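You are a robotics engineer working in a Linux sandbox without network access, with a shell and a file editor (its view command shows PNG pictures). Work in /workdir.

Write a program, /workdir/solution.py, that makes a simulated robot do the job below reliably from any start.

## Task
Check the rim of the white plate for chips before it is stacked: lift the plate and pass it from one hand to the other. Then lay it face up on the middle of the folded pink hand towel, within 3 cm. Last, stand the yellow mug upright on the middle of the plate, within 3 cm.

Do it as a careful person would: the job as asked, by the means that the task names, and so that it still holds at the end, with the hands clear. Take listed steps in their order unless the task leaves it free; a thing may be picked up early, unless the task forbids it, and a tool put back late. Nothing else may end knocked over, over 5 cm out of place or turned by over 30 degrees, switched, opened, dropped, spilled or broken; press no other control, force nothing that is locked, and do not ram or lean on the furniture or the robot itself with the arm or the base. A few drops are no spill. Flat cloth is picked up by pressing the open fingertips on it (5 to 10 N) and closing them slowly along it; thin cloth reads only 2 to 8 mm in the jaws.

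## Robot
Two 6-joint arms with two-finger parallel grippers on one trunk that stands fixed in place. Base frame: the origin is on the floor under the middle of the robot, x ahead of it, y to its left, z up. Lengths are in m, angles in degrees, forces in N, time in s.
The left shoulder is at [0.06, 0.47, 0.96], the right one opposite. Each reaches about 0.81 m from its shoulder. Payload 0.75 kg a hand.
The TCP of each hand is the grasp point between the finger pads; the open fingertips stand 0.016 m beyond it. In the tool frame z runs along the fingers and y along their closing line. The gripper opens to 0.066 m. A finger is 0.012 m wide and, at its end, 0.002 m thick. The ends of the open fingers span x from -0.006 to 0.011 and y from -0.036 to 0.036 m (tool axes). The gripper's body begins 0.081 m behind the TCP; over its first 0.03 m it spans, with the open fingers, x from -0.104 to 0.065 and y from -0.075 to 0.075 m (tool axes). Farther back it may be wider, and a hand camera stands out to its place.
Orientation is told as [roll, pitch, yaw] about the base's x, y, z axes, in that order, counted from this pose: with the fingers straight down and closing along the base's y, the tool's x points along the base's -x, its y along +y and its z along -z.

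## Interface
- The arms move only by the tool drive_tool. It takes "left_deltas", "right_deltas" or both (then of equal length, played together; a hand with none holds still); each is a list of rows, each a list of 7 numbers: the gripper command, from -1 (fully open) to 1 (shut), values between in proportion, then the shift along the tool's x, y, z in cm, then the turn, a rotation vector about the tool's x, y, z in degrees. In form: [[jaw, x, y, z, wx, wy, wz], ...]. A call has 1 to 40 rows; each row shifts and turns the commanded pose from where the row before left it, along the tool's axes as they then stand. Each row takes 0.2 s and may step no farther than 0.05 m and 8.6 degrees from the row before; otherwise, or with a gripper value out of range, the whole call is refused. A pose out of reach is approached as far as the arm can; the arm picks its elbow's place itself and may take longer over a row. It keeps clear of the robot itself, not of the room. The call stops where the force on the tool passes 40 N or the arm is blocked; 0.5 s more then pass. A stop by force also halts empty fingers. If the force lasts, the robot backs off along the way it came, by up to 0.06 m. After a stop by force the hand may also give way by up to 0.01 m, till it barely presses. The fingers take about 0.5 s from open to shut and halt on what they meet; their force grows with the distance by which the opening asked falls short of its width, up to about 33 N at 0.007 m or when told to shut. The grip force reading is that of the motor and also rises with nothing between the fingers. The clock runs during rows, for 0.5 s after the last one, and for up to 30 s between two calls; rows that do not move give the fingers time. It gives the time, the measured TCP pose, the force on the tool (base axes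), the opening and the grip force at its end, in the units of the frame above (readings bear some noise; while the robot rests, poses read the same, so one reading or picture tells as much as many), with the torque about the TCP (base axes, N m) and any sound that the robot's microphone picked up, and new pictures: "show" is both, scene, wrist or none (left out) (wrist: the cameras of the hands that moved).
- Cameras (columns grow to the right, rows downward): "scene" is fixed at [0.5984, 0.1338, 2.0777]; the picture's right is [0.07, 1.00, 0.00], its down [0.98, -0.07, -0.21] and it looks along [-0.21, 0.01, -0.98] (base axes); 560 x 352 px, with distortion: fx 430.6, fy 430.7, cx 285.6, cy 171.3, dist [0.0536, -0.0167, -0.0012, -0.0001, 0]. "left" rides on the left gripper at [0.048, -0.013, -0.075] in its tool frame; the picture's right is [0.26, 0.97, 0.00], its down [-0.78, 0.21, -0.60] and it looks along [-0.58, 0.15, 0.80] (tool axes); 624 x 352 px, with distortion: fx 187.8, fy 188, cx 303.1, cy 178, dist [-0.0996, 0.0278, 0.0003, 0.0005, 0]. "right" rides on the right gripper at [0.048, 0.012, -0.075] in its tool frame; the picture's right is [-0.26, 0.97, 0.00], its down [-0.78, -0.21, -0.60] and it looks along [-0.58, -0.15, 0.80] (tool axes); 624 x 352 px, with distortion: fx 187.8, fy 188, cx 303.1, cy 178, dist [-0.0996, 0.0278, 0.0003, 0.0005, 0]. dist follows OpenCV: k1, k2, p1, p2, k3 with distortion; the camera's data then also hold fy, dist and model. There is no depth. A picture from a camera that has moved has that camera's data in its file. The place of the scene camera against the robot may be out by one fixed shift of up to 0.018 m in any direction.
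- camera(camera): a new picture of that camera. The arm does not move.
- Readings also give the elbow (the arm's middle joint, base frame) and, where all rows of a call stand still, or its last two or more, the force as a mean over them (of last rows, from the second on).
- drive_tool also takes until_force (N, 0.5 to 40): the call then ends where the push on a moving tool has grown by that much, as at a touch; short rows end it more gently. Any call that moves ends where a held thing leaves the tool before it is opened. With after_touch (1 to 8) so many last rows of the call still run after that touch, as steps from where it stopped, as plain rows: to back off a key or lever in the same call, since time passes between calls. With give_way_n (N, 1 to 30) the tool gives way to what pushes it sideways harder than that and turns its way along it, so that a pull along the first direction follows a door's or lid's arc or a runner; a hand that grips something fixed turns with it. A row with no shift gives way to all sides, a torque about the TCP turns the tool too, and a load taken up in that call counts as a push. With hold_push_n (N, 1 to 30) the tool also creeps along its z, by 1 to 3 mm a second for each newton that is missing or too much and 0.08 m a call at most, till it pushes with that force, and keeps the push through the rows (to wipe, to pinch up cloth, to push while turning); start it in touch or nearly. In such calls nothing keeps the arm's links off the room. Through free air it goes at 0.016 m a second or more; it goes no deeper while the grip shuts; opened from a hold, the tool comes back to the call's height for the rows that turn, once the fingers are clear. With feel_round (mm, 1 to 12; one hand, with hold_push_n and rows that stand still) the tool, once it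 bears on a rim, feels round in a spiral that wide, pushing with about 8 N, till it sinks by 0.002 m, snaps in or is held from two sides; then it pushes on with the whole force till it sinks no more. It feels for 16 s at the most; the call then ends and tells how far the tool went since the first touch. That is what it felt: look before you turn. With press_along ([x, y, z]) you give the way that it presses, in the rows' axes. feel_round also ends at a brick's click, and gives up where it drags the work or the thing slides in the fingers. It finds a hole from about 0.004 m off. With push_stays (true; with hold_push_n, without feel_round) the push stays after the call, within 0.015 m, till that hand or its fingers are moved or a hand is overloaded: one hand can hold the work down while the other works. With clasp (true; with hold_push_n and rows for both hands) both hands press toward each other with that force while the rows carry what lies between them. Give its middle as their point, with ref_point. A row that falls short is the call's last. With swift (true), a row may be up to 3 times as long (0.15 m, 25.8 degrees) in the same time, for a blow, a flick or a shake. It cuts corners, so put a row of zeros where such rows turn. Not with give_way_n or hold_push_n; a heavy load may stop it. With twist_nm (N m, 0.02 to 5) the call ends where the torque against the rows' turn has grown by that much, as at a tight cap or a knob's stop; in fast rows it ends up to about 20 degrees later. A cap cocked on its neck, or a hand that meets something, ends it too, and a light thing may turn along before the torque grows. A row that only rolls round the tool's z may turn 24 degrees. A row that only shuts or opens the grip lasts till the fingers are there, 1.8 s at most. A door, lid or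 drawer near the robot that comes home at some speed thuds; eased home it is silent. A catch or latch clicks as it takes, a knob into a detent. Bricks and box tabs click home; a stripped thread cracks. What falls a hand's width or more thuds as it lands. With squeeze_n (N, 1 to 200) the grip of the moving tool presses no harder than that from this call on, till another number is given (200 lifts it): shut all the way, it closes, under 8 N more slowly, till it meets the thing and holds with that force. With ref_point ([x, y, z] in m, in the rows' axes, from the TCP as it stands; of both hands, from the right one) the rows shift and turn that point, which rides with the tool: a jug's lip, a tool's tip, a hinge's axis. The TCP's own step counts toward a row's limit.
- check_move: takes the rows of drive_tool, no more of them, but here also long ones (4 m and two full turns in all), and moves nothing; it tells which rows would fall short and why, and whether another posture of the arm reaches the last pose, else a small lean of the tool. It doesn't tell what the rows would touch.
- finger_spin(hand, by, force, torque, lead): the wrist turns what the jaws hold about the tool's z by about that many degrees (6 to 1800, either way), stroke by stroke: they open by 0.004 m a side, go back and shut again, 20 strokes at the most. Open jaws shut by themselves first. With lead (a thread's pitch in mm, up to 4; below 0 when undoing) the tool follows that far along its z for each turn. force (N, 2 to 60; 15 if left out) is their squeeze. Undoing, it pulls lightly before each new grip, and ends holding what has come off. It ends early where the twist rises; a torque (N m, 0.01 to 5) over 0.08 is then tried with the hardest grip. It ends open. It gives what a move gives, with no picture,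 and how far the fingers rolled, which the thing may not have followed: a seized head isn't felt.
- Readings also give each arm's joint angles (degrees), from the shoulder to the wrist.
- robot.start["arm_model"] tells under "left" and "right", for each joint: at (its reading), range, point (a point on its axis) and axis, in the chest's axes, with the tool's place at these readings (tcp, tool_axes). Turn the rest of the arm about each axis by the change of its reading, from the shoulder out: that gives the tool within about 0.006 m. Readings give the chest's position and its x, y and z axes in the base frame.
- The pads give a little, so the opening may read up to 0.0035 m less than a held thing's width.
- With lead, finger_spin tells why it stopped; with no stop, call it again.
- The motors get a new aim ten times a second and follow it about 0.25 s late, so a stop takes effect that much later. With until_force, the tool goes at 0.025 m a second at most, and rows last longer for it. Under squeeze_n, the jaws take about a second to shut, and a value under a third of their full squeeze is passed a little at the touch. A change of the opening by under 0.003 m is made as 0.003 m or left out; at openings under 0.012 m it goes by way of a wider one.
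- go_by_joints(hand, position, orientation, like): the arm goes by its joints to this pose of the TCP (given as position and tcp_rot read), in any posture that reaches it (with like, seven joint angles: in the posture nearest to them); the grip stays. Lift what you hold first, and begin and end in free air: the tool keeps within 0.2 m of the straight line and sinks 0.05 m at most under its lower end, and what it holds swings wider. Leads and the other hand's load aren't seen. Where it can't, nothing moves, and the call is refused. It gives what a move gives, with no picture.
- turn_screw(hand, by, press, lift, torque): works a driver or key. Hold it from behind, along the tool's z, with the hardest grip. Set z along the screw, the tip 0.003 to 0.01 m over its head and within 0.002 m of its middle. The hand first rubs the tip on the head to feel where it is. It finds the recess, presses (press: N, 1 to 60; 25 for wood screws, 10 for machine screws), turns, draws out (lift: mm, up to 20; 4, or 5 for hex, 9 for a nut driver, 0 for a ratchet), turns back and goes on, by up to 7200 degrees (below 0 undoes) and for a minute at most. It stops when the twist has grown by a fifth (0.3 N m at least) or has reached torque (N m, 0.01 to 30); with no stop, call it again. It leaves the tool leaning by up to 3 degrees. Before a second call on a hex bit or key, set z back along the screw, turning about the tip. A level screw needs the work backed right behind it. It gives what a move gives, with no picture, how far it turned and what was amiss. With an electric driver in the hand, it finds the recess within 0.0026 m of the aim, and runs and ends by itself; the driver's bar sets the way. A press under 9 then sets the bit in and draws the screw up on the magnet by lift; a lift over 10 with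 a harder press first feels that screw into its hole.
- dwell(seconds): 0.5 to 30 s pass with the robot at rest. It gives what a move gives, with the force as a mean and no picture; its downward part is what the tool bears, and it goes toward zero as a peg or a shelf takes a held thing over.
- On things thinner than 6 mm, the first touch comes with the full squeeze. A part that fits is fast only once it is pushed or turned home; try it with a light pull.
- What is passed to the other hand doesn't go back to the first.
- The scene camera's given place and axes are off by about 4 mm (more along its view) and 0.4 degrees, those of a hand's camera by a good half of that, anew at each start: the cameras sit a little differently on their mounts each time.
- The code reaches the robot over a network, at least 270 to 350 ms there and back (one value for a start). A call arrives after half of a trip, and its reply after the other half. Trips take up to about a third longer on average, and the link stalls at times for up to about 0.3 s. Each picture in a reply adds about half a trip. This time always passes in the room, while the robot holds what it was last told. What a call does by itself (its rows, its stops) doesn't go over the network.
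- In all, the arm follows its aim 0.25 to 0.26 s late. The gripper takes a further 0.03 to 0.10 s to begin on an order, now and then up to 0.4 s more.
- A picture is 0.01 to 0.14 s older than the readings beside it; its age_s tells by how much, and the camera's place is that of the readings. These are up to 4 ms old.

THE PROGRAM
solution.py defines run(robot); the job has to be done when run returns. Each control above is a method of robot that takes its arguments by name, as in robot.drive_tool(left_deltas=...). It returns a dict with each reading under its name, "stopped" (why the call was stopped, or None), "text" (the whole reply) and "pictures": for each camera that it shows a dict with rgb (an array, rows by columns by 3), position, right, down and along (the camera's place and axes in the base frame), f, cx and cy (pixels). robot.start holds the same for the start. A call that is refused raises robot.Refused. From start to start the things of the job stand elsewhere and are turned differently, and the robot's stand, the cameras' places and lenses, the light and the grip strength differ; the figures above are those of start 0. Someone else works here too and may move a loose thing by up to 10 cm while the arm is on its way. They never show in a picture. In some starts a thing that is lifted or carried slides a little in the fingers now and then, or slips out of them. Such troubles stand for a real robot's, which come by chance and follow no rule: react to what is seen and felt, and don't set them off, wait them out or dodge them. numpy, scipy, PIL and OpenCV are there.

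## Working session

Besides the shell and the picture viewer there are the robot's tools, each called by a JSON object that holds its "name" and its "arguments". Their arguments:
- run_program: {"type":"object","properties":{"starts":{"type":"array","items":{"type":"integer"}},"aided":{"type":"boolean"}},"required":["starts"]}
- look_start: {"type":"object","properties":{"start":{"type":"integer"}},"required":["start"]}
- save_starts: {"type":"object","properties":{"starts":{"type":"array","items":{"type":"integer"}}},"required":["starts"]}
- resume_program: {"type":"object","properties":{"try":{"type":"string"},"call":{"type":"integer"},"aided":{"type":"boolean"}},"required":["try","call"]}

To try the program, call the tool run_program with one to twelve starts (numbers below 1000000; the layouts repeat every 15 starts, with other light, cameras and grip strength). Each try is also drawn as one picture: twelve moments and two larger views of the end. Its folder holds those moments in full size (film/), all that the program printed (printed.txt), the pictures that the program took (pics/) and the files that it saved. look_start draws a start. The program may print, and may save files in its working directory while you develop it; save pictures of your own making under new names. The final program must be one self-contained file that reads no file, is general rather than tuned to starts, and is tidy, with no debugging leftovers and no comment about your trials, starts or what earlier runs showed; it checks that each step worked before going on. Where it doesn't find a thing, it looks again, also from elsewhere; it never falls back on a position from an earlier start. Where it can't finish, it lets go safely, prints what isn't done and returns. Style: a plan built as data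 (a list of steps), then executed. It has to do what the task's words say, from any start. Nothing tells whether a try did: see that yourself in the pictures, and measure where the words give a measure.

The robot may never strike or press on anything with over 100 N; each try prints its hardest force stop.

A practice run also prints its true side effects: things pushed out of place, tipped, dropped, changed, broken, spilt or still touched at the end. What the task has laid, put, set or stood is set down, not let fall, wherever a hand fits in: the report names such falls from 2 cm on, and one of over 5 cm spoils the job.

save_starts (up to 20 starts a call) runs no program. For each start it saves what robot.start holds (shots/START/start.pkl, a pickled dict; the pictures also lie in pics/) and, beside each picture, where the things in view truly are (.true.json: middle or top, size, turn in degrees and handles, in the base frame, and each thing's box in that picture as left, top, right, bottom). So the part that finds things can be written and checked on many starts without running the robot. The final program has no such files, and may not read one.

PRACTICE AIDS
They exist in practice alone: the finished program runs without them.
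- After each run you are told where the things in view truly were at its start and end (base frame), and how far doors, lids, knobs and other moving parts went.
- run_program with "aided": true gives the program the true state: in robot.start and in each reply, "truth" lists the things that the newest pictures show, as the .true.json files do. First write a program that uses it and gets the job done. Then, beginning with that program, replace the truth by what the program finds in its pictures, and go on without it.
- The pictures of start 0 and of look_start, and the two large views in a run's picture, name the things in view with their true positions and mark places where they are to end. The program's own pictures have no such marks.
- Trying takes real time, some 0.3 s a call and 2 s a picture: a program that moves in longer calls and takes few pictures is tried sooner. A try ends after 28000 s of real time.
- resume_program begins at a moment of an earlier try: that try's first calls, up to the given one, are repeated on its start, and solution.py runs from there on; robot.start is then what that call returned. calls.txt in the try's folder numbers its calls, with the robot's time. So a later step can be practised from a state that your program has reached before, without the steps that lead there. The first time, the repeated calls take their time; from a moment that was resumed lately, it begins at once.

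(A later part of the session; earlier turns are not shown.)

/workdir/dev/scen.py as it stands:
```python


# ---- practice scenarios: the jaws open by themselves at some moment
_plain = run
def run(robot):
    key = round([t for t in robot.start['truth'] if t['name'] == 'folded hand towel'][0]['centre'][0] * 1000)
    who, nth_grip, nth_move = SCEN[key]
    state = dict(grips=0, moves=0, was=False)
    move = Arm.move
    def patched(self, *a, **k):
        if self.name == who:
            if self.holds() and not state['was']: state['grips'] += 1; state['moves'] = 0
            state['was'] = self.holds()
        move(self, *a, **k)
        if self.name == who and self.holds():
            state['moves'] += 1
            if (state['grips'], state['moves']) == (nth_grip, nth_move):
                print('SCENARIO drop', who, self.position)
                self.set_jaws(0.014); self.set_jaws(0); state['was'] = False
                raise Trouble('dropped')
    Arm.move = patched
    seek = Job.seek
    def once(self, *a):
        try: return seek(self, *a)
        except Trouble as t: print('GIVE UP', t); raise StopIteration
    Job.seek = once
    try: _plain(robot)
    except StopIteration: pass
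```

```bash
cd /workdir/dev; ls; wc -l core.py shim.py scen.py; cat core.py
```

```text
core.py
core_v1.py
core_v2.py
core_v3.py
ed.py
exp1.py
lib.py
p1.py
p2.py
scen.py
shim.py
summ.py
t1.py
t2.py
t3.py
t4.py
t5.py
t6.py
t7.py
  930 core.py
   35 shim.py
   28 scen.py
  993 total
"""Pass the white plate from hand to hand, lay it on the pink towel and stand the yellow mug on it."""
from collections import Counter
from contextlib import suppress
from dataclasses import dataclass
from itertools import product
from typing import Callable

import cv2
import numpy as np
from scipy.ndimage import map_coordinates
from scipy.optimize import least_squares
from scipy.spatial.transform import Rotation

# Sizes of the things (m, degrees).
COUNTER_Z = 0.86
PLATE_RADIUS = 0.105
PLATE_FOOT_RADIUS = 0.06
PLATE_HEIGHT = 0.024
PLATE_DEPTH = 0.019
PLATE_SLOPE = 13.0
TOWEL_SIZE = (0.238, 0.176)
TOWEL_HEIGHT = 0.055
TOWEL_GIVE = 0.005
MUG_RADIUS = 0.039
MUG_BORE = 0.0345
MUG_HEIGHT = 0.095
MUG_HANDLE = 0.078
LAID_RIM_Z = COUNTER_Z + TOWEL_HEIGHT - TOWEL_GIVE + PLATE_HEIGHT
MUG_FOOT_Z = LAID_RIM_Z - PLATE_DEPTH

# The hands and how they work (m, degrees).
OPEN = 0.066
HAND_LENGTH = 0.2
FULL_STRETCH = 0.583
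LOAD_SAG = 2.5
PLATE_BITE = 0.008
MUG_BITE = 0.014
PINCH_DIPS = (63, 78)
HANDLE_SHARE = 0.008
BESIDE_TOWEL = 0.22
CARRY_Z = 1.06
CLEAR_Z = 1.07
TOLERANCE = 0.025
TRIES = 5

# Points on the outside of the gripper's body and of its nearly shut fingers (tool axes).
HAND_POINTS = np.array([*product(np.linspace(-0.104, 0.065, 5), (-0.075, 0.075), (-0.081, -0.13, -0.18)),
                        *product((-0.025, 0.03), (-0.04, 0.04), (-0.06,)),
                        *product((-0.015, 0.02), (-0.025, 0.025), (-0.03,)),
                        *product((-0.006, 0.011), (-0.012, 0.012), (0.016,))])

UP = np.array([0.0, 0.0, 1.0])
FINGERS_DOWN = np.diag([-1.0, 1.0, -1.0])


# ---------------------------------------------------------------- geometry

def unit(v):
    return v / np.linalg.norm(v, axis=-1, keepdims=True)


def level(v):
    """The horizontal part of a vector."""
    return v * [1.0, 1.0, 0.0]


def apart(a, b):
    """Horizontal distance between two points."""
    return float(np.linalg.norm(level(a - b)))


def turn(axis, degrees):
    return Rotation.from_euler(axis, degrees, degrees=True).as_matrix()


def toward(heading):
    return turn("z", heading)[:, 0]


def heading_of(v):
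    return float(np.degrees(np.arctan2(v[1], v[0])))


def angle_between(a, b):
    return float(np.degrees(np.arccos(np.clip(unit(a) @ unit(b), -1, 1))))


def circle_points(centre, normal, radius, count):
    """Points round one circle, or round each of many, that lies roughly level."""
    angle = np.linspace(0, 2 * np.pi, count, endpoint=False)[:, None]
    u = unit(np.cross([0.0, 1.0, 0.0], normal))[..., None, :]
    v = np.cross(normal[..., None, :], u)
    return centre[..., None, :] + radius * (np.cos(angle) * u + np.sin(angle) * v)


@dataclass
class Rim:
    """The rim of the plate or of the mug; seen is the share of it that a picture bears out."""
    centre: np.ndarray
    normal: np.ndarray
    seen: float = 1.0


@dataclass
class Towel:
    """The middle of the towel's top, the heading of its long side, and the cells of the chart that it covers."""
    centre: np.ndarray
    heading: float
    cells: np.ndarray


# ---------------------------------------------------------------- pictures

def project(picture, points):
    """Pixels (column, row) of points in the base frame; far outside the picture where it can't show them."""
    axes = np.array([picture["right"], picture["down"], picture["along"]])
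    local = (points - np.asarray(picture["position"])) @ axes.T
    depth = np.maximum(local[..., 2], 1e-3)
    x, y = local[..., 0] / depth, local[..., 1] / depth
    k1, k2, p1, p2, k3 = picture.get("dist", np.zeros(5))
    r2 = np.minimum(x * x + y * y, 6.0)
    scale = 1 + r2 * (k1 + r2 * (k2 + r2 * k3))
    column = picture["f"] * (x * scale + 2 * p1 * x * y + p2 * (r2 + 2 * x * x))
    row = picture.get("fy", picture["f"]) * (y * scale + p1 * (r2 + 2 * y * y) + 2 * p2 * x * y)
    return np.stack([picture["cx"] + column, picture["cy"] + row], axis=-1)


def sample(image, pixels):
    """Values of a one-channel image at the pixels; NaN outside it."""
    return map_coordinates(image, [pixels[..., 1], pixels[..., 0]], order=1, cval=np.nan)


def ramp(value, low, high):
    return np.clip((value - low) / (high - low), 0, 1)


def whiteness(rgb):
    return rgb.min(axis=-1)


def yellowness(rgb):
    return (rgb[..., :2].min(axis=-1) - rgb[..., 2]) / (rgb.max(axis=-1) + 0.15)


def pinkness(rgb):
    return (rgb[..., ::2].min(axis=-1) - rgb[..., 1]) / (rgb.max(axis=-1) + 0.15)


def saturation(rgb):
    return np.ptp(rgb, axis=-1) / (rgb.max(axis=-1) + 0.15)


def raw_colours(picture):
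    return (picture["rgb"] / 255.0).astype(np.float32)


def colours(picture):
    """The picture without its colour cast: white is (1, 1, 1)."""
    return (picture["rgb"] / picture["white"]).astype(np.float32)


class Chart:
    """The counter as a picture shows it, redrawn from straight above for things at one height."""
    CELL = 0.003

    def __init__(self, picture, rgb, z):
        x, y = np.mgrid[0.12:0.95:self.CELL, -0.85:0.8:self.CELL]
        self.points = np.stack([x, y, np.full_like(x, z)], axis=-1)
        self.rgb = cv2.remap(rgb, project(picture, self.points).astype(np.float32), None, cv2.INTER_LINEAR)

    def offsets(self, reach):
        n = int(reach / self.CELL) + 1
        return np.mgrid[-n:n + 1, -n:n + 1] * self.CELL

    @staticmethod
    def mean(values, region):
        """For every place, the mean of the values over the region laid round that place."""
        kernel = (region / region.sum()).astype(np.float32)
        return cv2.filter2D(values.astype(np.float32), -1, kernel, borderType=cv2.BORDER_CONSTANT)

    def ring_mean(self, values, inner, outer):
        radius = np.hypot(*self.offsets(outer))
        return self.mean(values, (radius >= inner) & (radius <= outer))

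    def roundness(self, values, radius, full_step):
        """For every place, the share of a circle round it across which the values fall outward."""
        smooth = cv2.GaussianBlur(values.astype(np.float32), (0, 0), 1.0)
        slope = np.array(np.gradient(smooth))
        slope /= np.maximum(np.hypot(*slope), full_step / 4)
        offsets = self.offsets(radius + self.CELL)
        ring = np.abs(np.hypot(*offsets) - radius) <= self.CELL
        kernels = (-offsets / radius * ring / ring.sum()).astype(np.float32)
        return sum(cv2.filter2D(s, -1, k, borderType=cv2.BORDER_CONSTANT) for s, k in zip(slope, kernels))

    def best(self, score):
        cell = np.unravel_index(np.argmax(score), score.shape)
        return float(score[cell]), self.points[cell]


def outline(picture, centre, normal, radius, count):
    """A circle's pixels and the outward direction at each of them."""
    pixels = project(picture, circle_points(centre, normal, radius, count))
    along = np.roll(pixels, -1, axis=-2) - np.roll(pixels, 1, axis=-2)
    return pixels, unit(np.stack([-along[..., 1], along[..., 0]], axis=-1) + 1e-9)


def fit_rim(picture, feature, guess, radius, slack, lean_slack, spans=(4.0, 2.5, 1.5)):
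    """Fits a circle of known radius to the edge near the guess at which the feature falls outward.

    slack (m, along each axis) and lean_slack (degrees) tell how far the guess may be off.
    """
    count = 120
    spread = np.r_[slack, np.radians([lean_slack, lean_slack])]

    def posed(state):
        change = state * spread
        return guess.centre + change[:3], unit(guess.normal + np.r_[change[3:], 0.0])

    state, seen = np.zeros(5), 0.0
    for span in spans:
        pixels, outward = outline(picture, *posed(state), radius, count)
        steps = np.arange(-span, span + 0.01, 0.125)
        line = pixels[:, None] + steps[:, None] * outward[:, None]
        fall = sum(sample(feature, line - d * outward[:, None]) - sample(feature, line + d * outward[:, None])
                   for d in (0.5, 1.0)) / 2
        fall = np.nan_to_num(fall)
        peak = fall.argmax(axis=1)
        found = (fall.max(axis=1) > 0.03) & (peak > 0) & (peak < len(steps) - 1)
        if found.sum() < count / 5:
            return Rim(*posed(state), 0.0)
        edge = line[np.arange(count), peak]

        def misses(s):
            fitted = project(picture, circle_points(*posed(s), radius, count))
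            return ((fitted - edge) * outward).sum(axis=1)[found]

        weight = np.ones(found.sum())
        for _ in range(3):
            state = least_squares(lambda s: np.r_[weight * misses(s), s], state).x
            weight = 1 / np.sqrt(1 + (misses(state) / (span / 4)) ** 2)
        seen = float((np.abs(misses(state)) < 0.8).sum() / count)
    return Rim(*posed(state), seen)


def find_plate(picture):
    """The rim of the plate, on the counter or above it; None if the picture doesn't show it."""
    rgb = raw_colours(picture)
    candidates = []
    for z in np.arange(COUNTER_Z + PLATE_HEIGHT, CLEAR_Z + 0.02, 0.04):
        chart = Chart(picture, rgb, z)
        white = whiteness(chart.rgb)
        pale = ramp(white, 0.25, 0.4) * ramp(-saturation(chart.rgb), -0.35, -0.25)
        score = chart.roundness(white, PLATE_RADIUS, 0.1) * chart.ring_mean(pale, 0.5 * PLATE_RADIUS, 0.95 * PLATE_RADIUS) ** 2
        candidates.append(chart.best(score))
    score, centre = max(candidates, key=lambda c: c[0])
    rim = fit_rim(picture, whiteness(rgb), Rim(centre, UP), PLATE_RADIUS, (0.02, 0.02, 0.05), 2.0)
    DBG.append(('plate', score, rim.seen))
    return rim if score > 0.45 and rim.seen > 0.5 else None


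def plate_colour(picture, plate):
    """The colour that the plate's white has in this picture."""
    points = np.vstack([circle_points(plate.centre, plate.normal, share * PLATE_RADIUS, 40) for share in (0.4, 0.85)])
    pixels = project(picture, points)
    return np.array([np.nanmedian(sample(picture["rgb"][..., c].astype(float), pixels)) for c in range(3)])


def at_height(picture, point, z):
    """The point moved along its line of sight to the given height."""
    eye = np.asarray(picture["position"])
    return eye + (point - eye) * (z - eye[2]) / (point[2] - eye[2])


def pink_cells(picture):
    """A chart at half the towel's height, its cells that are surely pink, and those that may be pink in shadow."""
    chart = Chart(picture, cv2.GaussianBlur(colours(picture), (0, 0), 0.7), COUNTER_Z + TOWEL_HEIGHT / 2)
    red, green, blue = np.moveaxis(chart.rgb, -1, 0)
    reddish = red - green > 0.025 + 0.12 * red
    sure = reddish & (blue - green > 0.04 * (red - green)) & (green > 0.33 * red) & (red > 0.2)
    likely = reddish & (blue - green > -0.15 * (red - green)) & (green > 0.4 * red - 0.08)
    return chart, *(cv2.morphologyEx(m.astype(np.uint8), cv2.MORPH_OPEN, np.ones((3, 3))) for m in (sure, likely))


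def find_towel(picture):
    """The towel, if the picture shows its whole outline; else None."""
    chart, sure, likely = pink_cells(picture)
    count, labels = cv2.connectedComponents(cv2.morphologyEx(likely, cv2.MORPH_OPEN, np.ones((7, 7))))
    votes = np.bincount(labels[sure > 0], minlength=count + 1)[1:]
    cells = labels == 1 + votes.argmax()
    if votes.max() * chart.CELL ** 2 < 0.4 * np.prod(TOWEL_SIZE):
        return None
    centre, size, heading = cv2.minAreaRect(chart.points[cells][:, :2].astype(np.float32))
    excess = np.array(sorted(size, reverse=True)) - TOWEL_SIZE
    filled = cells.sum() * chart.CELL ** 2 / np.prod(size)
    DBG.append(('towel', excess[0], excess[1], filled, votes.max() * chart.CELL ** 2 / np.prod(TOWEL_SIZE)))
    if excess.min() < -0.022 or excess.max() > 0.025 or filled < 0.8:
        return None
    return Towel(np.r_[centre, COUNTER_Z + TOWEL_HEIGHT], heading + 90 * (size[1] > size[0]), cells.astype(np.uint8))


def towel_stayed(picture, towel):
    """Whether what can be seen of a partly hidden towel agrees with where it was."""
    chart, sure, likely = pink_cells(picture)
    hull = cv2.fillConvexPoly(np.zeros_like(sure), cv2.convexHull(cv2.findNonZero(towel.cells)), 1)
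    outside = cv2.distanceTransform(1 - hull, cv2.DIST_L2, 3) * chart.CELL
    strayed = sure[(outside > 0.008) & (outside < 0.11)].sum() * chart.CELL ** 2
    DBG.append(('strayed cm2', strayed * 1e4))
    return strayed < 0.0006


def find_mug(picture):
    """The rim of the yellow mug that stands upright on the counter; None if the picture doesn't show it."""
    rgb = colours(picture)
    chart = Chart(picture, rgb, COUNTER_Z + MUG_HEIGHT)
    yellow = yellowness(chart.rgb)
    grey = ramp(-saturation(chart.rgb), -0.38, -0.25)
    glaze = ramp(yellow, 0.12, 0.25) * ramp(chart.rgb[..., 1] / (chart.rgb[..., 0] + 0.01), 0.65, 0.75)
    shaded = ramp(-chart.ring_mean(chart.rgb[..., 1], 0, 0.8 * MUG_BORE), -0.85, -0.7)
    lit = ramp(chart.ring_mean(chart.rgb[..., 1] > 0.2, 0, 0.9 * MUG_BORE), 0.03, 0.15)
    score, centre = chart.best(chart.roundness(-yellow, MUG_BORE, 0.15) * shaded * lit
                               * chart.ring_mean(grey, 0, 0.8 * MUG_BORE)
                               * chart.ring_mean(glaze, MUG_BORE + 0.001, MUG_RADIUS + 0.001))
    rim = fit_rim(picture, -yellowness(rgb), Rim(centre, UP), MUG_BORE, (0.01, 0.01, 0.001), 0.5, (2.5, 2.0))
    DBG.append(('mug', score, rim.seen))
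    return rim if score > 0.3 else None


def find_mug_on_plate(picture, plate):
    """The rim of the mug that stands upright on the plate, a thin yellow ring on white; None if it isn't there."""
    z = MUG_FOOT_Z + MUG_HEIGHT
    chart = Chart(picture, colours(picture), z)
    lines = cv2.morphologyEx(yellowness(chart.rgb), cv2.MORPH_TOPHAT, np.ones((7, 7)))
    over_plate = np.linalg.norm(level(chart.points - plate.centre), axis=-1) < PLATE_RADIUS
    ring = chart.ring_mean(ramp(lines, 0.03, 0.1), MUG_BORE, MUG_RADIUS + 0.001)
    inside = chart.ring_mean(ramp(lines, 0.03, 0.1), 0.7 * MUG_BORE, 0.85 * MUG_BORE)
    score, centre = chart.best((ring - 0.3 * inside) * over_plate)
    DBG.append(('mug on plate', score))
    return Rim(centre, UP) if score > 0.5 else None


def spot_rim(picture, feature, guess, radius, slack, lean_slack):
    """A rim in a hand camera's picture, where the guess may be off by many pixels."""
    spread = np.r_[[slack] * 3, np.radians([lean_slack, lean_slack])]
    random = np.random.default_rng(0)
    states = random.normal(size=(6000, 5))
    for blur in (5.0, 4.0, 3.0, 2.0, 1.5, 1.0):
        smooth = cv2.GaussianBlur(feature, (0, 0), blur)
        change = states * spread
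        centres = guess.centre + change[:, :3]
        normals = unit(guess.normal + np.pad(change[:, 3:], ((0, 0), (0, 1))))
        pixels, outward = outline(picture, centres, normals, radius, 48)
        fall = sample(smooth, pixels - blur * outward) - sample(smooth, pixels + blur * outward)
        score = np.tanh(np.nan_to_num(fall, nan=0.04) / 0.15).mean(axis=1) - 0.004 * (states ** 2).sum(axis=1)
        order = np.argsort(-score)
< truncated lines 379-666 >
... picture = self.picture("scene")
        for name, finder in (("plate", self.see_plate), ("towel", self.see_towel), ("mug", self.see_mug)):
            if not finder(picture):
                self.seek(name, finder)
                picture = self.picture("scene")
        self.perch = self.plate.centre

    def spot_plate(self, arm, guess, slack, lean_slack, least_seen):
        """The plate's rim as the hand's own camera has it."""
        picture = self.picture(arm.name)
        plate = spot_rim(picture, whiteness(raw_colours(picture)), guess, PLATE_RADIUS, slack, lean_slack)
        DBG.append(('spot', (plate.centre - guess.centre) * 1e3, np.degrees(plate.normal[:2]), plate.seen))
        if plate.seen < least_seen or angle_between(plate.normal, UP) > 35:
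            raise Trouble(f"the {arm.name} hand's camera doesn't show the plate's rim")
        self.learn_white(picture, plate)
        return plate

    def spot_mug(self, guess, slack, lean_slack):
        """The mug's rim and the direction of its handle, as the right hand's camera has them."""
        picture = self.picture("right")
        mug = spot_rim(picture, -yellowness(colours(picture)), guess, MUG_BORE, slack, lean_slack)
        DBG.append(('spotmug', mug.centre, np.degrees(mug.normal[:2]), mug.seen))
        if mug.seen < 0.45 or angle_between(mug.normal, UP) > 30:
            raise Trouble("the right hand's camera doesn't show the mug's rim")
        return mug, handle_direction(picture, mug)

    # Room for the hand

    def clearance(self, points):
        """How far each point is from the counter, the towel, the mug and what the plate first lay on."""
        def from_block(sideways, top):
            return np.maximum(sideways, points[:, 2] - top)

        on_towel = np.abs((points - self.towel.centre) @ turn("z", self.towel.heading))[:, :2]
        gaps = [points[:, 2] - COUNTER_Z,
                from_block((on_towel - np.array(TOWEL_SIZE) / 2).max(axis=1), self.towel.centre[2]) + 2 * TOWEL_GIVE]
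        for centre, radius in ((self.mug.centre, MUG_RADIUS), (self.perch, MUG_HANDLE),
                               (self.mug.centre + (MUG_HANDLE - 0.015) * self.handle, 0.015)):
            sideways = np.linalg.norm(level(points - centre), axis=1) - radius
            gaps.append(from_block(sideways - 0.015, COUNTER_Z + MUG_HEIGHT))
        return np.min(gaps, axis=0)

    def approach(self, arm, plate, steepenings):
        """The heading and added dip nearest to the arm's own at which a hand at the plate's rim has room."""
        def cost(choice):
            position, axes = plate_grip(arm, plate, *choice)
            points = np.vstack([position + (HAND_POINTS - [0, 0, back]) @ axes.T for back in (0, 0.05)])
            crowding = np.maximum(0.012 - self.clearance(points), 0).sum()
            return crowding + 1e-4 * abs(choice[0] - straight) + 3e-4 * choice[1]

        straight = arm.heading_to(plate.centre)
        best = min(product(straight + np.arange(-48, 49, 3), steepenings), key=cost)
        DBG.append(('approach', best[0] - straight, best[1], cost(best)))
        return best

    # The plate

    def face_plate(self, arm, z=None):
        """Brings the hand before the plate, following it if it is moved meanwhile, and sights its rim from there."""
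        def located():
            centre = self.seek("plate", self.see_plate).centre
            return centre if z is None else level(centre) + z * UP

        centre = located()
        for _ in range(3):
            heading = arm.heading_to(centre)
            arm.swing_to(level(centre) - 0.16 * toward(heading) + max(centre[2] + 0.085, CARRY_Z) * UP,
                         attitude(heading, PLATE_SLOPE, arm.edgewise))
            before, centre = centre, located()
            if apart(before, centre) < 0.02:
                break
        if arm.opening != OPEN:
            arm.set_jaws(OPEN)
        return self.spot_plate(arm, Rim(centre, UP), 0.018, 7.0, 0.45)

    def grip_plate(self, arm, plate, heading, steeper=0.0):
        position, axes = plate_grip(arm, plate, heading, steeper)
        arm.move(position - 0.05 * raised(axes, steeper)[:, 2] + 0.004 * UP, axes)
        plate = self.spot_plate(arm, plate, 0.01, 1.5, 0.35)
        for _ in range(2):
            arm.reach(*plate_grip(arm, plate, heading, steeper))
            plate = self.spot_plate(arm, plate, 0.005, 1.0, 0.28)
            miss = arm.axes.T @ (plate_grip(arm, plate, heading, steeper)[0] - arm.position)
            DBG.append(('miss', miss * 1e3))
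            if all(np.abs(miss) < (0.007, 0.007, 0.0035)):
                break
        arm.set_jaws(0)
        if not arm.holds():
            raise Trouble(f"the {arm.name} hand missed the plate's rim")

    def lift_plate(self):
        """Takes up the plate from where it lies: with the left hand before the pass, with the right one after it."""
        arm = self.right if self.passed else self.left
        plate = self.face_plate(arm)
        rim_z = (plate.centre[2] + self.plate.centre[2]) / 2
        heading, steeper = arm.heading_to(plate.centre), 0.0
        if rim_z < LAID_RIM_Z + 0.02 and (self.passed or apart(self.plate.centre, self.perch) > 0.03):
            lying = Rim(level(self.plate.centre) + max(rim_z, COUNTER_Z + PLATE_HEIGHT) * UP, plate.normal)
            heading, steeper = self.approach(arm, lying, range(0, 31, 3))
            position, axes = plate_grip(arm, plate, heading, steeper)
            arm.opening = 0.024
            arm.move(level(position) - 0.05 * toward(heading) + CARRY_Z * UP, axes)
        self.grip_plate(arm, plate, heading, steeper)
        arm.move(arm.aim + 0.07 * UP, raised(arm.aim_axes, steeper + LOAD_SAG), 0.008)
        arm.rise_to(CARRY_Z)

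    def pass_plate(self):
        giver, taker = self.left, self.right
        heading = taker.heading_to(self.towel.centre)
        radius = np.clip(apart(self.towel.centre, taker.shoulder), 0.6, 0.68)
        meeting = level(taker.shoulder) + radius * toward(heading) + CARRY_Z * UP
        taker.swing_to(meeting - 0.17 * toward(heading) + 0.09 * UP, attitude(heading, PLATE_SLOPE, taker.edgewise))
        carry_plate(giver, meeting, giver.heading_to(meeting), CARRY_Z)
        plate = self.face_plate(taker, giver.position[2])
        self.grip_plate(taker, plate, taker.heading_to(plate.centre))
        giver.set_jaws(OPEN)
        self.passed = True
        giver.shift(-0.07 * giver.aim_axes[:, 2], 0.015)
        giver.park()
        taker.set_jaws(0)
        if not taker.holds():
            raise Trouble("the right hand lost the plate")

    def plate_offset(self, z):
        """From the middle of the plate, whose rim is at height z, to that of the towel; None if the towel was moved."""
        picture = self.picture("scene")
        if not self.see_plate(picture):
            raise Trouble("the plate is not to be seen over the towel")
        self.plate.centre = at_height(picture, self.plate.centre, z)
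        DBG.append(('offset', level(self.towel.centre - self.plate.centre) * 1e3))
        return level(self.towel.centre - self.plate.centre) if towel_stayed(picture, self.towel) else None

    def uncover_towel(self):
        """Takes the plate aside to see the whole towel."""
        arm = self.right
        arm.rise_to(CLEAR_Z + 0.02)
        heading = max(arm.heading_to(self.towel.centre) - 45, 0)
        carry_plate(arm, arm.shoulder + 0.5 * toward(heading), heading, CLEAR_Z + 0.02)
        self.seek("towel", self.see_towel)

    def lay_plate(self):
        arm = self.right
        self.see_mug(self.picture("scene"))
        heading, _ = self.approach(arm, Rim(level(self.towel.centre) + LAID_RIM_Z * UP, UP), [0])
        carry_plate(arm, self.towel.centre, heading, max(CARRY_Z, arm.aim[2]))
        for height in (0.06, 0.03):
            offset = self.plate_offset(arm.position[2] - 0.005)
            if offset is None:
                self.uncover_towel()
                raise Trouble("the towel has been moved")
            arm.move(level(arm.aim) + offset + 0.003 * toward(heading) + (LAID_RIM_Z + height) * UP, pace=0.01)
        if not arm.lower_till_borne(0.07):
            raise Trouble("the plate did not come to rest on the towel")
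        release_plate(arm)
        offset = self.plate_offset(LAID_RIM_Z)
        if offset is None or np.linalg.norm(offset) > TOLERANCE:
            raise Trouble("the plate lies off the towel's middle")
        self.plate_laid = True

    # The mug

    def pinch_dip(self):
        """The steepest dip of the fingers with which the hand can also stand the mug on the plate."""
        arm, (flattest, steepest) = self.right, PINCH_DIPS
        over = level(self.plate.centre) + (MUG_FOOT_Z + MUG_HEIGHT + 0.03) * UP
        return max((dip for dip in range(flattest, steepest + 1) if arm.reaches(over, attitude(arm.heading_to(over), dip, 0))),
                   default=flattest)

    def lift_mug(self):
        arm, dip = self.right, self.pinch_dip()
        self.seek("upright mug", self.see_mug)
        for _ in range(3):
            centre = self.mug.centre
            position, axes = mug_grip(arm, Rim(centre + self.scene_to_hand, UP), 1, dip)
            position = position - 0.015 * unit(level(axes[:, 2]))
            arm.swing_to(*arm.flattened(position + 0.12 * UP, axes))
            arm.opening = 0.04
            arm.move(*arm.flattened(position + 0.07 * UP, axes))
            self.see_mug(self.picture("scene"))
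            if apart(centre, self.mug.centre) < 0.015:
                break
        mug, handle = self.spot_mug(Rim(self.mug.centre + self.scene_to_hand, UP), 0.015, 5.0)
        self.scene_to_hand = level(mug.centre - self.mug.centre)
        side = -1 if handle @ axes[:, 1] > 0.3 else 1
        position, axes = mug_grip(arm, mug, side, dip)
        arm.move(*arm.flattened(position + 0.048 * mug.normal, axes), 0.01)
        mug, _ = self.spot_mug(mug, 0.004, 2.0)
        position, axes = mug_grip(arm, mug, side, dip)
        arm.reach(position, axes)
        arm.set_jaws(0)
        if not arm.holds():
            raise Trouble("the right hand missed the mug's wall")
        foot = mug.centre - MUG_HEIGHT * mug.normal + HANDLE_SHARE * handle
        self.mug_hold = MugHold(foot, axes.T @ (foot - position), turn("z", -arm.heading_to(position)) @ axes)
        arm.move(*self.mug_hold.pose(arm, foot + 0.055 * UP), 0.01)

    def stand_mug(self):
        arm, hold = self.right, self.mug_hold
        middle = level(self.plate.centre + self.scene_to_hand) + MUG_FOOT_Z * UP
        foot = arm.aim + arm.aim_axes @ hold.foot_in_tool
        if apart(foot, middle) > BESIDE_TOWEL:
            foot = level(middle) + BESIDE_TOWEL * unit(level(foot - middle)) + foot[2] * UP
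            arm.move(*hold.pose(arm, foot))
        arm.move(*hold.pose(arm, level(foot) + (MUG_FOOT_Z + 0.07) * UP), 0.015)
        plate = Rim(middle + PLATE_DEPTH * UP, UP)
        for back, aside, slack, lean_slack, least_seen in ((0.08, 0.15, 0.015, 3.0, 0.35), (0.04, 0.0, 0.006, 1.0, 0.2)):
            arm.move(*hold.pose(arm, middle + turn("z", arm.heading_to(middle)) @ [-back, -aside, 0.07]), 0.015)
            plate = self.spot_plate(arm, plate, slack, lean_slack, least_seen)
            middle = level(plate.centre - PLATE_DEPTH * plate.normal) + MUG_FOOT_Z * UP
        arm.move(*hold.pose(arm, middle + 0.06 * UP), 0.01)
        position, axes = hold.pose(arm, middle + 0.03 * UP)
        arm.move(position, axes, 0.008)
        arm.shift(level(position - arm.position) - 0.008 * UP, 0.005)
        if not arm.lower_till_borne(0.06):
            raise Trouble("the mug did not come to rest on the plate")
        release_mug(arm)
        self.inspect()

    def inspect(self):
        """Measures the result with the hands clear."""
        self.plate_offset(LAID_RIM_Z)
        mug = self.seek("upright mug", self.see_mug)
        miss = max(apart(mug.centre + share * self.handle, self.plate.centre) for share in (0, 2 * HANDLE_SHARE))
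        print(f"The plate lies {100 * apart(self.plate.centre, self.towel.centre):.1f} cm from the towel's middle, "
              f"the mug stands {100 * miss:.1f} cm from the plate's middle.")
        if miss > TOLERANCE:
            raise Trouble("the mug stands off the plate's middle")
        self.mug_stood = True

    # After trouble

    def draw_back(self):
        """Lifts what is still held, and takes each empty hand clear of the things."""
        for arm in (self.left, self.right):
            with suppress(Trouble, self.robot.Refused):
                arm.set_jaws(arm.opening)
                if arm.holds():
                    arm.move(*arm.flattened(level(arm.aim) + max(arm.aim[2], CARRY_Z) * UP, arm.aim_axes), 0.01)
                elif arm.aim[2] < CLEAR_Z + 0.05:
                    arm.set_jaws(arm.opening or 0.02)
                    arm.shift(-0.05 * arm.aim_axes[:, 2], 0.01)
                    arm.park()

    def let_go(self):
        """Sets down what a hand still holds: the mug where it was taken, the plate on the towel."""
        for arm in (arm for arm in (self.left, self.right) if arm.holds()):
            with suppress(Trouble, self.robot.Refused):
                if self.plate_laid:
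                    arm.move(*self.mug_hold.pose(arm, level(self.mug_hold.origin) + (MUG_FOOT_Z + 0.07) * UP))
                else:
                    carry_plate(arm, self.towel.centre, arm.heading_to(self.towel.centre), CARRY_Z)
                arm.shift(-0.035 * UP, 0.01)
                if arm.lower_till_borne(0.2):
                    (release_mug if self.plate_laid else release_plate)(arm)


@dataclass(frozen=True)
class Step:
    name: str
    act: Callable[[Job], None]
    done: Callable[[Job], bool]


PLAN = [
    Step("find the plate, the towel and the mug", Job.survey, lambda job: job.perch is not None),
    Step("lift the plate", Job.lift_plate, lambda job: job.plate_laid or job.left.holds() or job.right.holds()),
    Step("pass the plate to the other hand", Job.pass_plate, lambda job: job.passed),
    Step("lay the plate on the towel", Job.lay_plate, lambda job: job.plate_laid),
    Step("lift the mug", Job.lift_mug, lambda job: job.mug_stood or job.right.holds()),
    Step("stand the mug on the plate", Job.stand_mug, lambda job: job.mug_stood),
]


def run(robot):
    """Carries out the first step of the plan that isn't done, till all are."""
    job, tries = Job(robot), Counter()
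    while step := next((step for step in PLAN if not step.done(job)), None):
        tries[step] += 1
        if tries[step] > TRIES:
            job.let_go()
            print("Not done:", "; ".join(rest.name for rest in PLAN[PLAN.index(step):] if not rest.done(job)))
            return
        DBG.append(("STEP", step.name))
        try:
            step.act(job)
        except (Trouble, robot.Refused) as trouble:
            print(f"{step.name}: {trouble}")
            job.draw_back()
    print("Done.")
```

```bash
cd /workdir/dev; cat shim.py; echo ------; cat scen.py; echo ------; cat summ.py; echo -----; cat ed.py; echo ----; cat lib.py; ls ../runs
```

```text
# ---- development logging
import pickle as _pickle
np.set_printoptions(precision=3, suppress=True, linewidth=200)
_LINES = []
_print = print
def _say(*a): _LINES.append(' '.join(map(str, a)))
def print(*a):
    _say(*a)
    if not str(a[0]).startswith('STEP'): _print(*a)
class _D(list):
    def append(self, x): _say('   #', *[np.round(v, 3) if not isinstance(v, str) else v for v in x])
DBG = _D()
class _Proxy:
    def __init__(s, robot): s._r, s.start, s.Refused, s.log, s.n = robot, robot.start, robot.Refused, [], 0
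    def __getattr__(s, name):
        def call(**kw):
            r = getattr(s._r, name)(**kw); s.n += 1
            s.log.append((s.n, name, kw, r))
            heard = [f'{k}:{v}' for k, v in r.items() if 'sound' in k or 'heard' in k or 'micro' in k]
            if name == 'camera':
                _say(s.n, 'cam', kw['camera'], *[f"{t['name'][0].upper()}{t['centre']}y{t.get('yaw')}t{t.get('tilt')}".replace(' ', '') for t in r.get('truth', []) if t['name'] in ('plate', 'folded hand towel') or (t['name'] == 'mug' and t['centre'][1] < 0.16)], *heard)
            else:
                n = kw.get('hand') or ('left' if 'left_deltas' in kw else 'right')
                if n + '_position' in r:
                    _say(s.n, name[:2], n[0], r['t'], *[str(v).replace(' ', '') for v in (r[n + '_position'], r[n + '_tcp_rot'], np.round(r[n + '_force']).astype(int).tolist(), r[n + '_finger_gap'], r[n + '_gripper_force'], np.round(r[n + '_joint angles']).astype(int)[[1, 3, 4, 5, 6]].tolist())], r['stopped'] or '', *heard)
            return r
        return call
_run = run
def run(robot):
    p = _Proxy(robot)
    try: _run(p)
    finally:
        _pickle.dump(p.log, open('log.pkl', 'wb')); open('trace.txt', 'w').write('\n'.join(_LINES) + '\n')
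------


# ---- practice scenarios: the jaws open by themselves at some moment
_plain = run
def run(robot):
    key = round([t for t in robot.start['truth'] if t['name'] == 'folded hand towel'][0]['centre'][0] * 1000)
    who, nth_grip, nth_move = SCEN[key]
    state = dict(grips=0, moves=0, was=False)
    move = Arm.move
    def patched(self, *a, **k):
        if self.name == who:
            if self.holds() and not state['was']: state['grips'] += 1; state['moves'] = 0
            state['was'] = self.holds()
        move(self, *a, **k)
        if self.name == who and self.holds():
            state['moves'] += 1
            if (state['grips'], state['moves']) == (nth_grip, nth_move):
                print('SCENARIO drop', who, self.position)
                self.set_jaws(0.014); self.set_jaws(0); state['was'] = False
                raise Trouble('dropped')
    Arm.move = patched
    seek = Job.seek
    def once(self, *a):
        try: return seek(self, *a)
        except Trouble as t: print('GIVE UP', t); raise StopIteration
    Job.seek = once
    try: _plain(robot)
    except StopIteration: pass
------
import sys,glob,re; sys.path.insert(0,'/workdir/dev')
from lib import *
from core import turn, heading_of
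for run in sorted(glob.glob('/workdir/runs/'+sys.argv[1]),key=lambda s:(s.split('_')[0],int(re.sub(r'\D','',s.split('start')[1])))):
    L=pickle.load(open(f'{run}/log.pkl','rb')); tr=open(f'{run}/trace.txt').read()
    Ts=[truth(r['truth']) for n,name,kw,r in L if name=='camera' and 'truth' in r]
    out=[run.split('/')[-1]]
    if Ts:
        T=Ts[-1]; Z=turn('z',-heading_of(T['towel']-[.06,-.47,0])); f=lambda v:str(np.round((Z@v)[:2]*1e3).astype(int)).replace('  ',' ')
        out+=['P',f(T['plate']-T['towel'])]
        if 'mug' in T: out+=['axis',f(T['mug']-T['plate']),'box',f(T['mugbox']-T['plate'])]
        out+=['tw',f(T['towel']-Ts[0]['towel']),'ptilt',max(t['ptilt'] for t in Ts),'mtilt',max(t.get('mtilt',0) for t in Ts)]
        mv=max(np.linalg.norm(t['mug']-Ts[0]['mug']) for t in Ts if 'mug' in t and t['mug'][2]<.96)
        if mv>.01: out+=[f'MUGMOVED{mv:.2f}']
    out+=['seen',*[m[1:4] for m in re.findall(r'# spot(?:mug)? .* (\S+)\n',tr)]]
    for a in ('left','right'):
        g=[r[a+'_finger_gap']*1e3 for n,name,kw,r in L if name!='camera' and r[a+'_gripper_force']>10]
        if g: out+=[f'{a[0]}gap{min(g):.1f}-{max(g):.1f}']
    out+=['Fmax',int(max(np.linalg.norm(r[a+'_force']) for n,name,kw,r in L if name!='camera' for a in ('left','right')))]
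    out+=[f"STOP@{n}" for n,name,kw,r in L if r.get('stopped')]+[f"{r['heard']}@{n}" for n,name,kw,r in L if r.get('heard')]
    print(*out)
-----
import re
F='/workdir/dev/core.py'
def get(): return open(F).read()
def rep(a,b,n=1):
    s=get(); assert s.count(a)>=1,('missing',a); assert n!=1 or s.count(a)==1,('many',a); open(F,'w').write(s.replace(a,b))
def block(start,end,new):
    s=get(); i=s.index(start); j=s.index(end,i+1) if end else len(s); open(F,'w').write(s[:i]+new+s[j:])
----
import numpy as np, cv2, pickle, json
from scipy.spatial.transform import Rotation as Rot
R0=np.diag([-1.,1,-1])
def rpy2R(r): return Rot.from_euler('xyz',r,degrees=True).as_matrix()@R0
def proj(c,P):
    P=np.atleast_2d(P)-np.array(c['position']); A=np.array([c['right'],c['down'],c['along']])
    q=P@A.T; x=q[:,0]/q[:,2]; y=q[:,1]/q[:,2]; k1,k2,p1,p2,k3=c['dist']; r=x*x+y*y
    s=1+k1*r+k2*r*r+k3*r**3
    return np.c_[c['cx']+c['f']*(x*s+2*p1*x*y+p2*(r+2*x*x)),c['cy']+c['fy']*(y*s+p1*(r+2*y*y)+2*p2*x*y)]
def circ(c,r,n=90):
    a=np.linspace(0,2*np.pi,n,endpoint=False); return np.array(c)+np.c_[r*np.cos(a),r*np.sin(a),0*a]
def load(run,n,cam):
    c=json.load(open(f'{run}/pics/{n:03d}_{cam}.json')); c['rgb']=cv2.imread(f'{run}/pics/{n:03d}_{cam}.png')[:,:,::-1].copy()
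    for k in ('position','right','down','along','dist'): c[k]=np.array(c[k],float)
    return c
def big(c,s=2): return cv2.resize(c['rgb'][:,:,::-1].copy(),None,fx=s,fy=s,interpolation=cv2.INTER_CUBIC)
def dots(im,uv,col,s=2,r=1):
    for u in uv:
        if np.all(np.abs(u)<1e4): cv2.circle(im,(int(round((u[0]+.5)*s-.5)),int(round((u[1]+.5)*s-.5))),r,col,-1)
def grid(ims,n):
    h=max(i.shape[0] for i in ims); w=max(i.shape[1] for i in ims)
    ims=[cv2.copyMakeBorder(i,0,h-i.shape[0],0,w-i.shape[1],cv2.BORDER_CONSTANT) for i in ims]
    while len(ims)%n: ims.append(ims[0]*0)
    return np.vstack([np.hstack(ims[i:i+n]) for i in range(0,len(ims),n)])
def shot(s):
    d=pickle.load(open(f'/workdir/shots/{s}/start.pkl','rb'))
    return d,truth(json.load(open(f'/workdir/shots/{s}/pics/000_scene.true.json'))['things'])
def truth(things):
    T={}
    for t in things:
        if t['name']=='plate': T['plate']=np.array(t['centre'])+[0,0,.012]; T['ptilt']=t.get('tilt')
        if t['name']=='folded hand towel': T['towel']=np.array(t['centre']); T['yaw']=t['yaw']
        if t['name']=='mug' and (t['centre'][1]<0.13 or t['centre'][2]>.93) and 'mug' not in T:
            c=np.array(t['centre']); a=np.radians(t['yaw']); T['mugbox']=c
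            T['mug']=c-.0195*np.array([np.cos(a),np.sin(a),0])+[0,0,.047]; T['myaw']=t['yaw']; T['mtilt']=t.get('tilt')
    return T
002_start0
003_start0
006_start1
006_start2
007_start1
007_start9
008_start3
008_start4
008_start9
009_start0
009_start10
009_start11
009_start12
009_start13
009_start14
009_start5
009_start6
009_start7
009_start8
010_start15
010_start16
010_start17
010_start18
010_start19
010_start20
010_start21
010_start22
010_start23
010_start24
010_start25
010_start26
```

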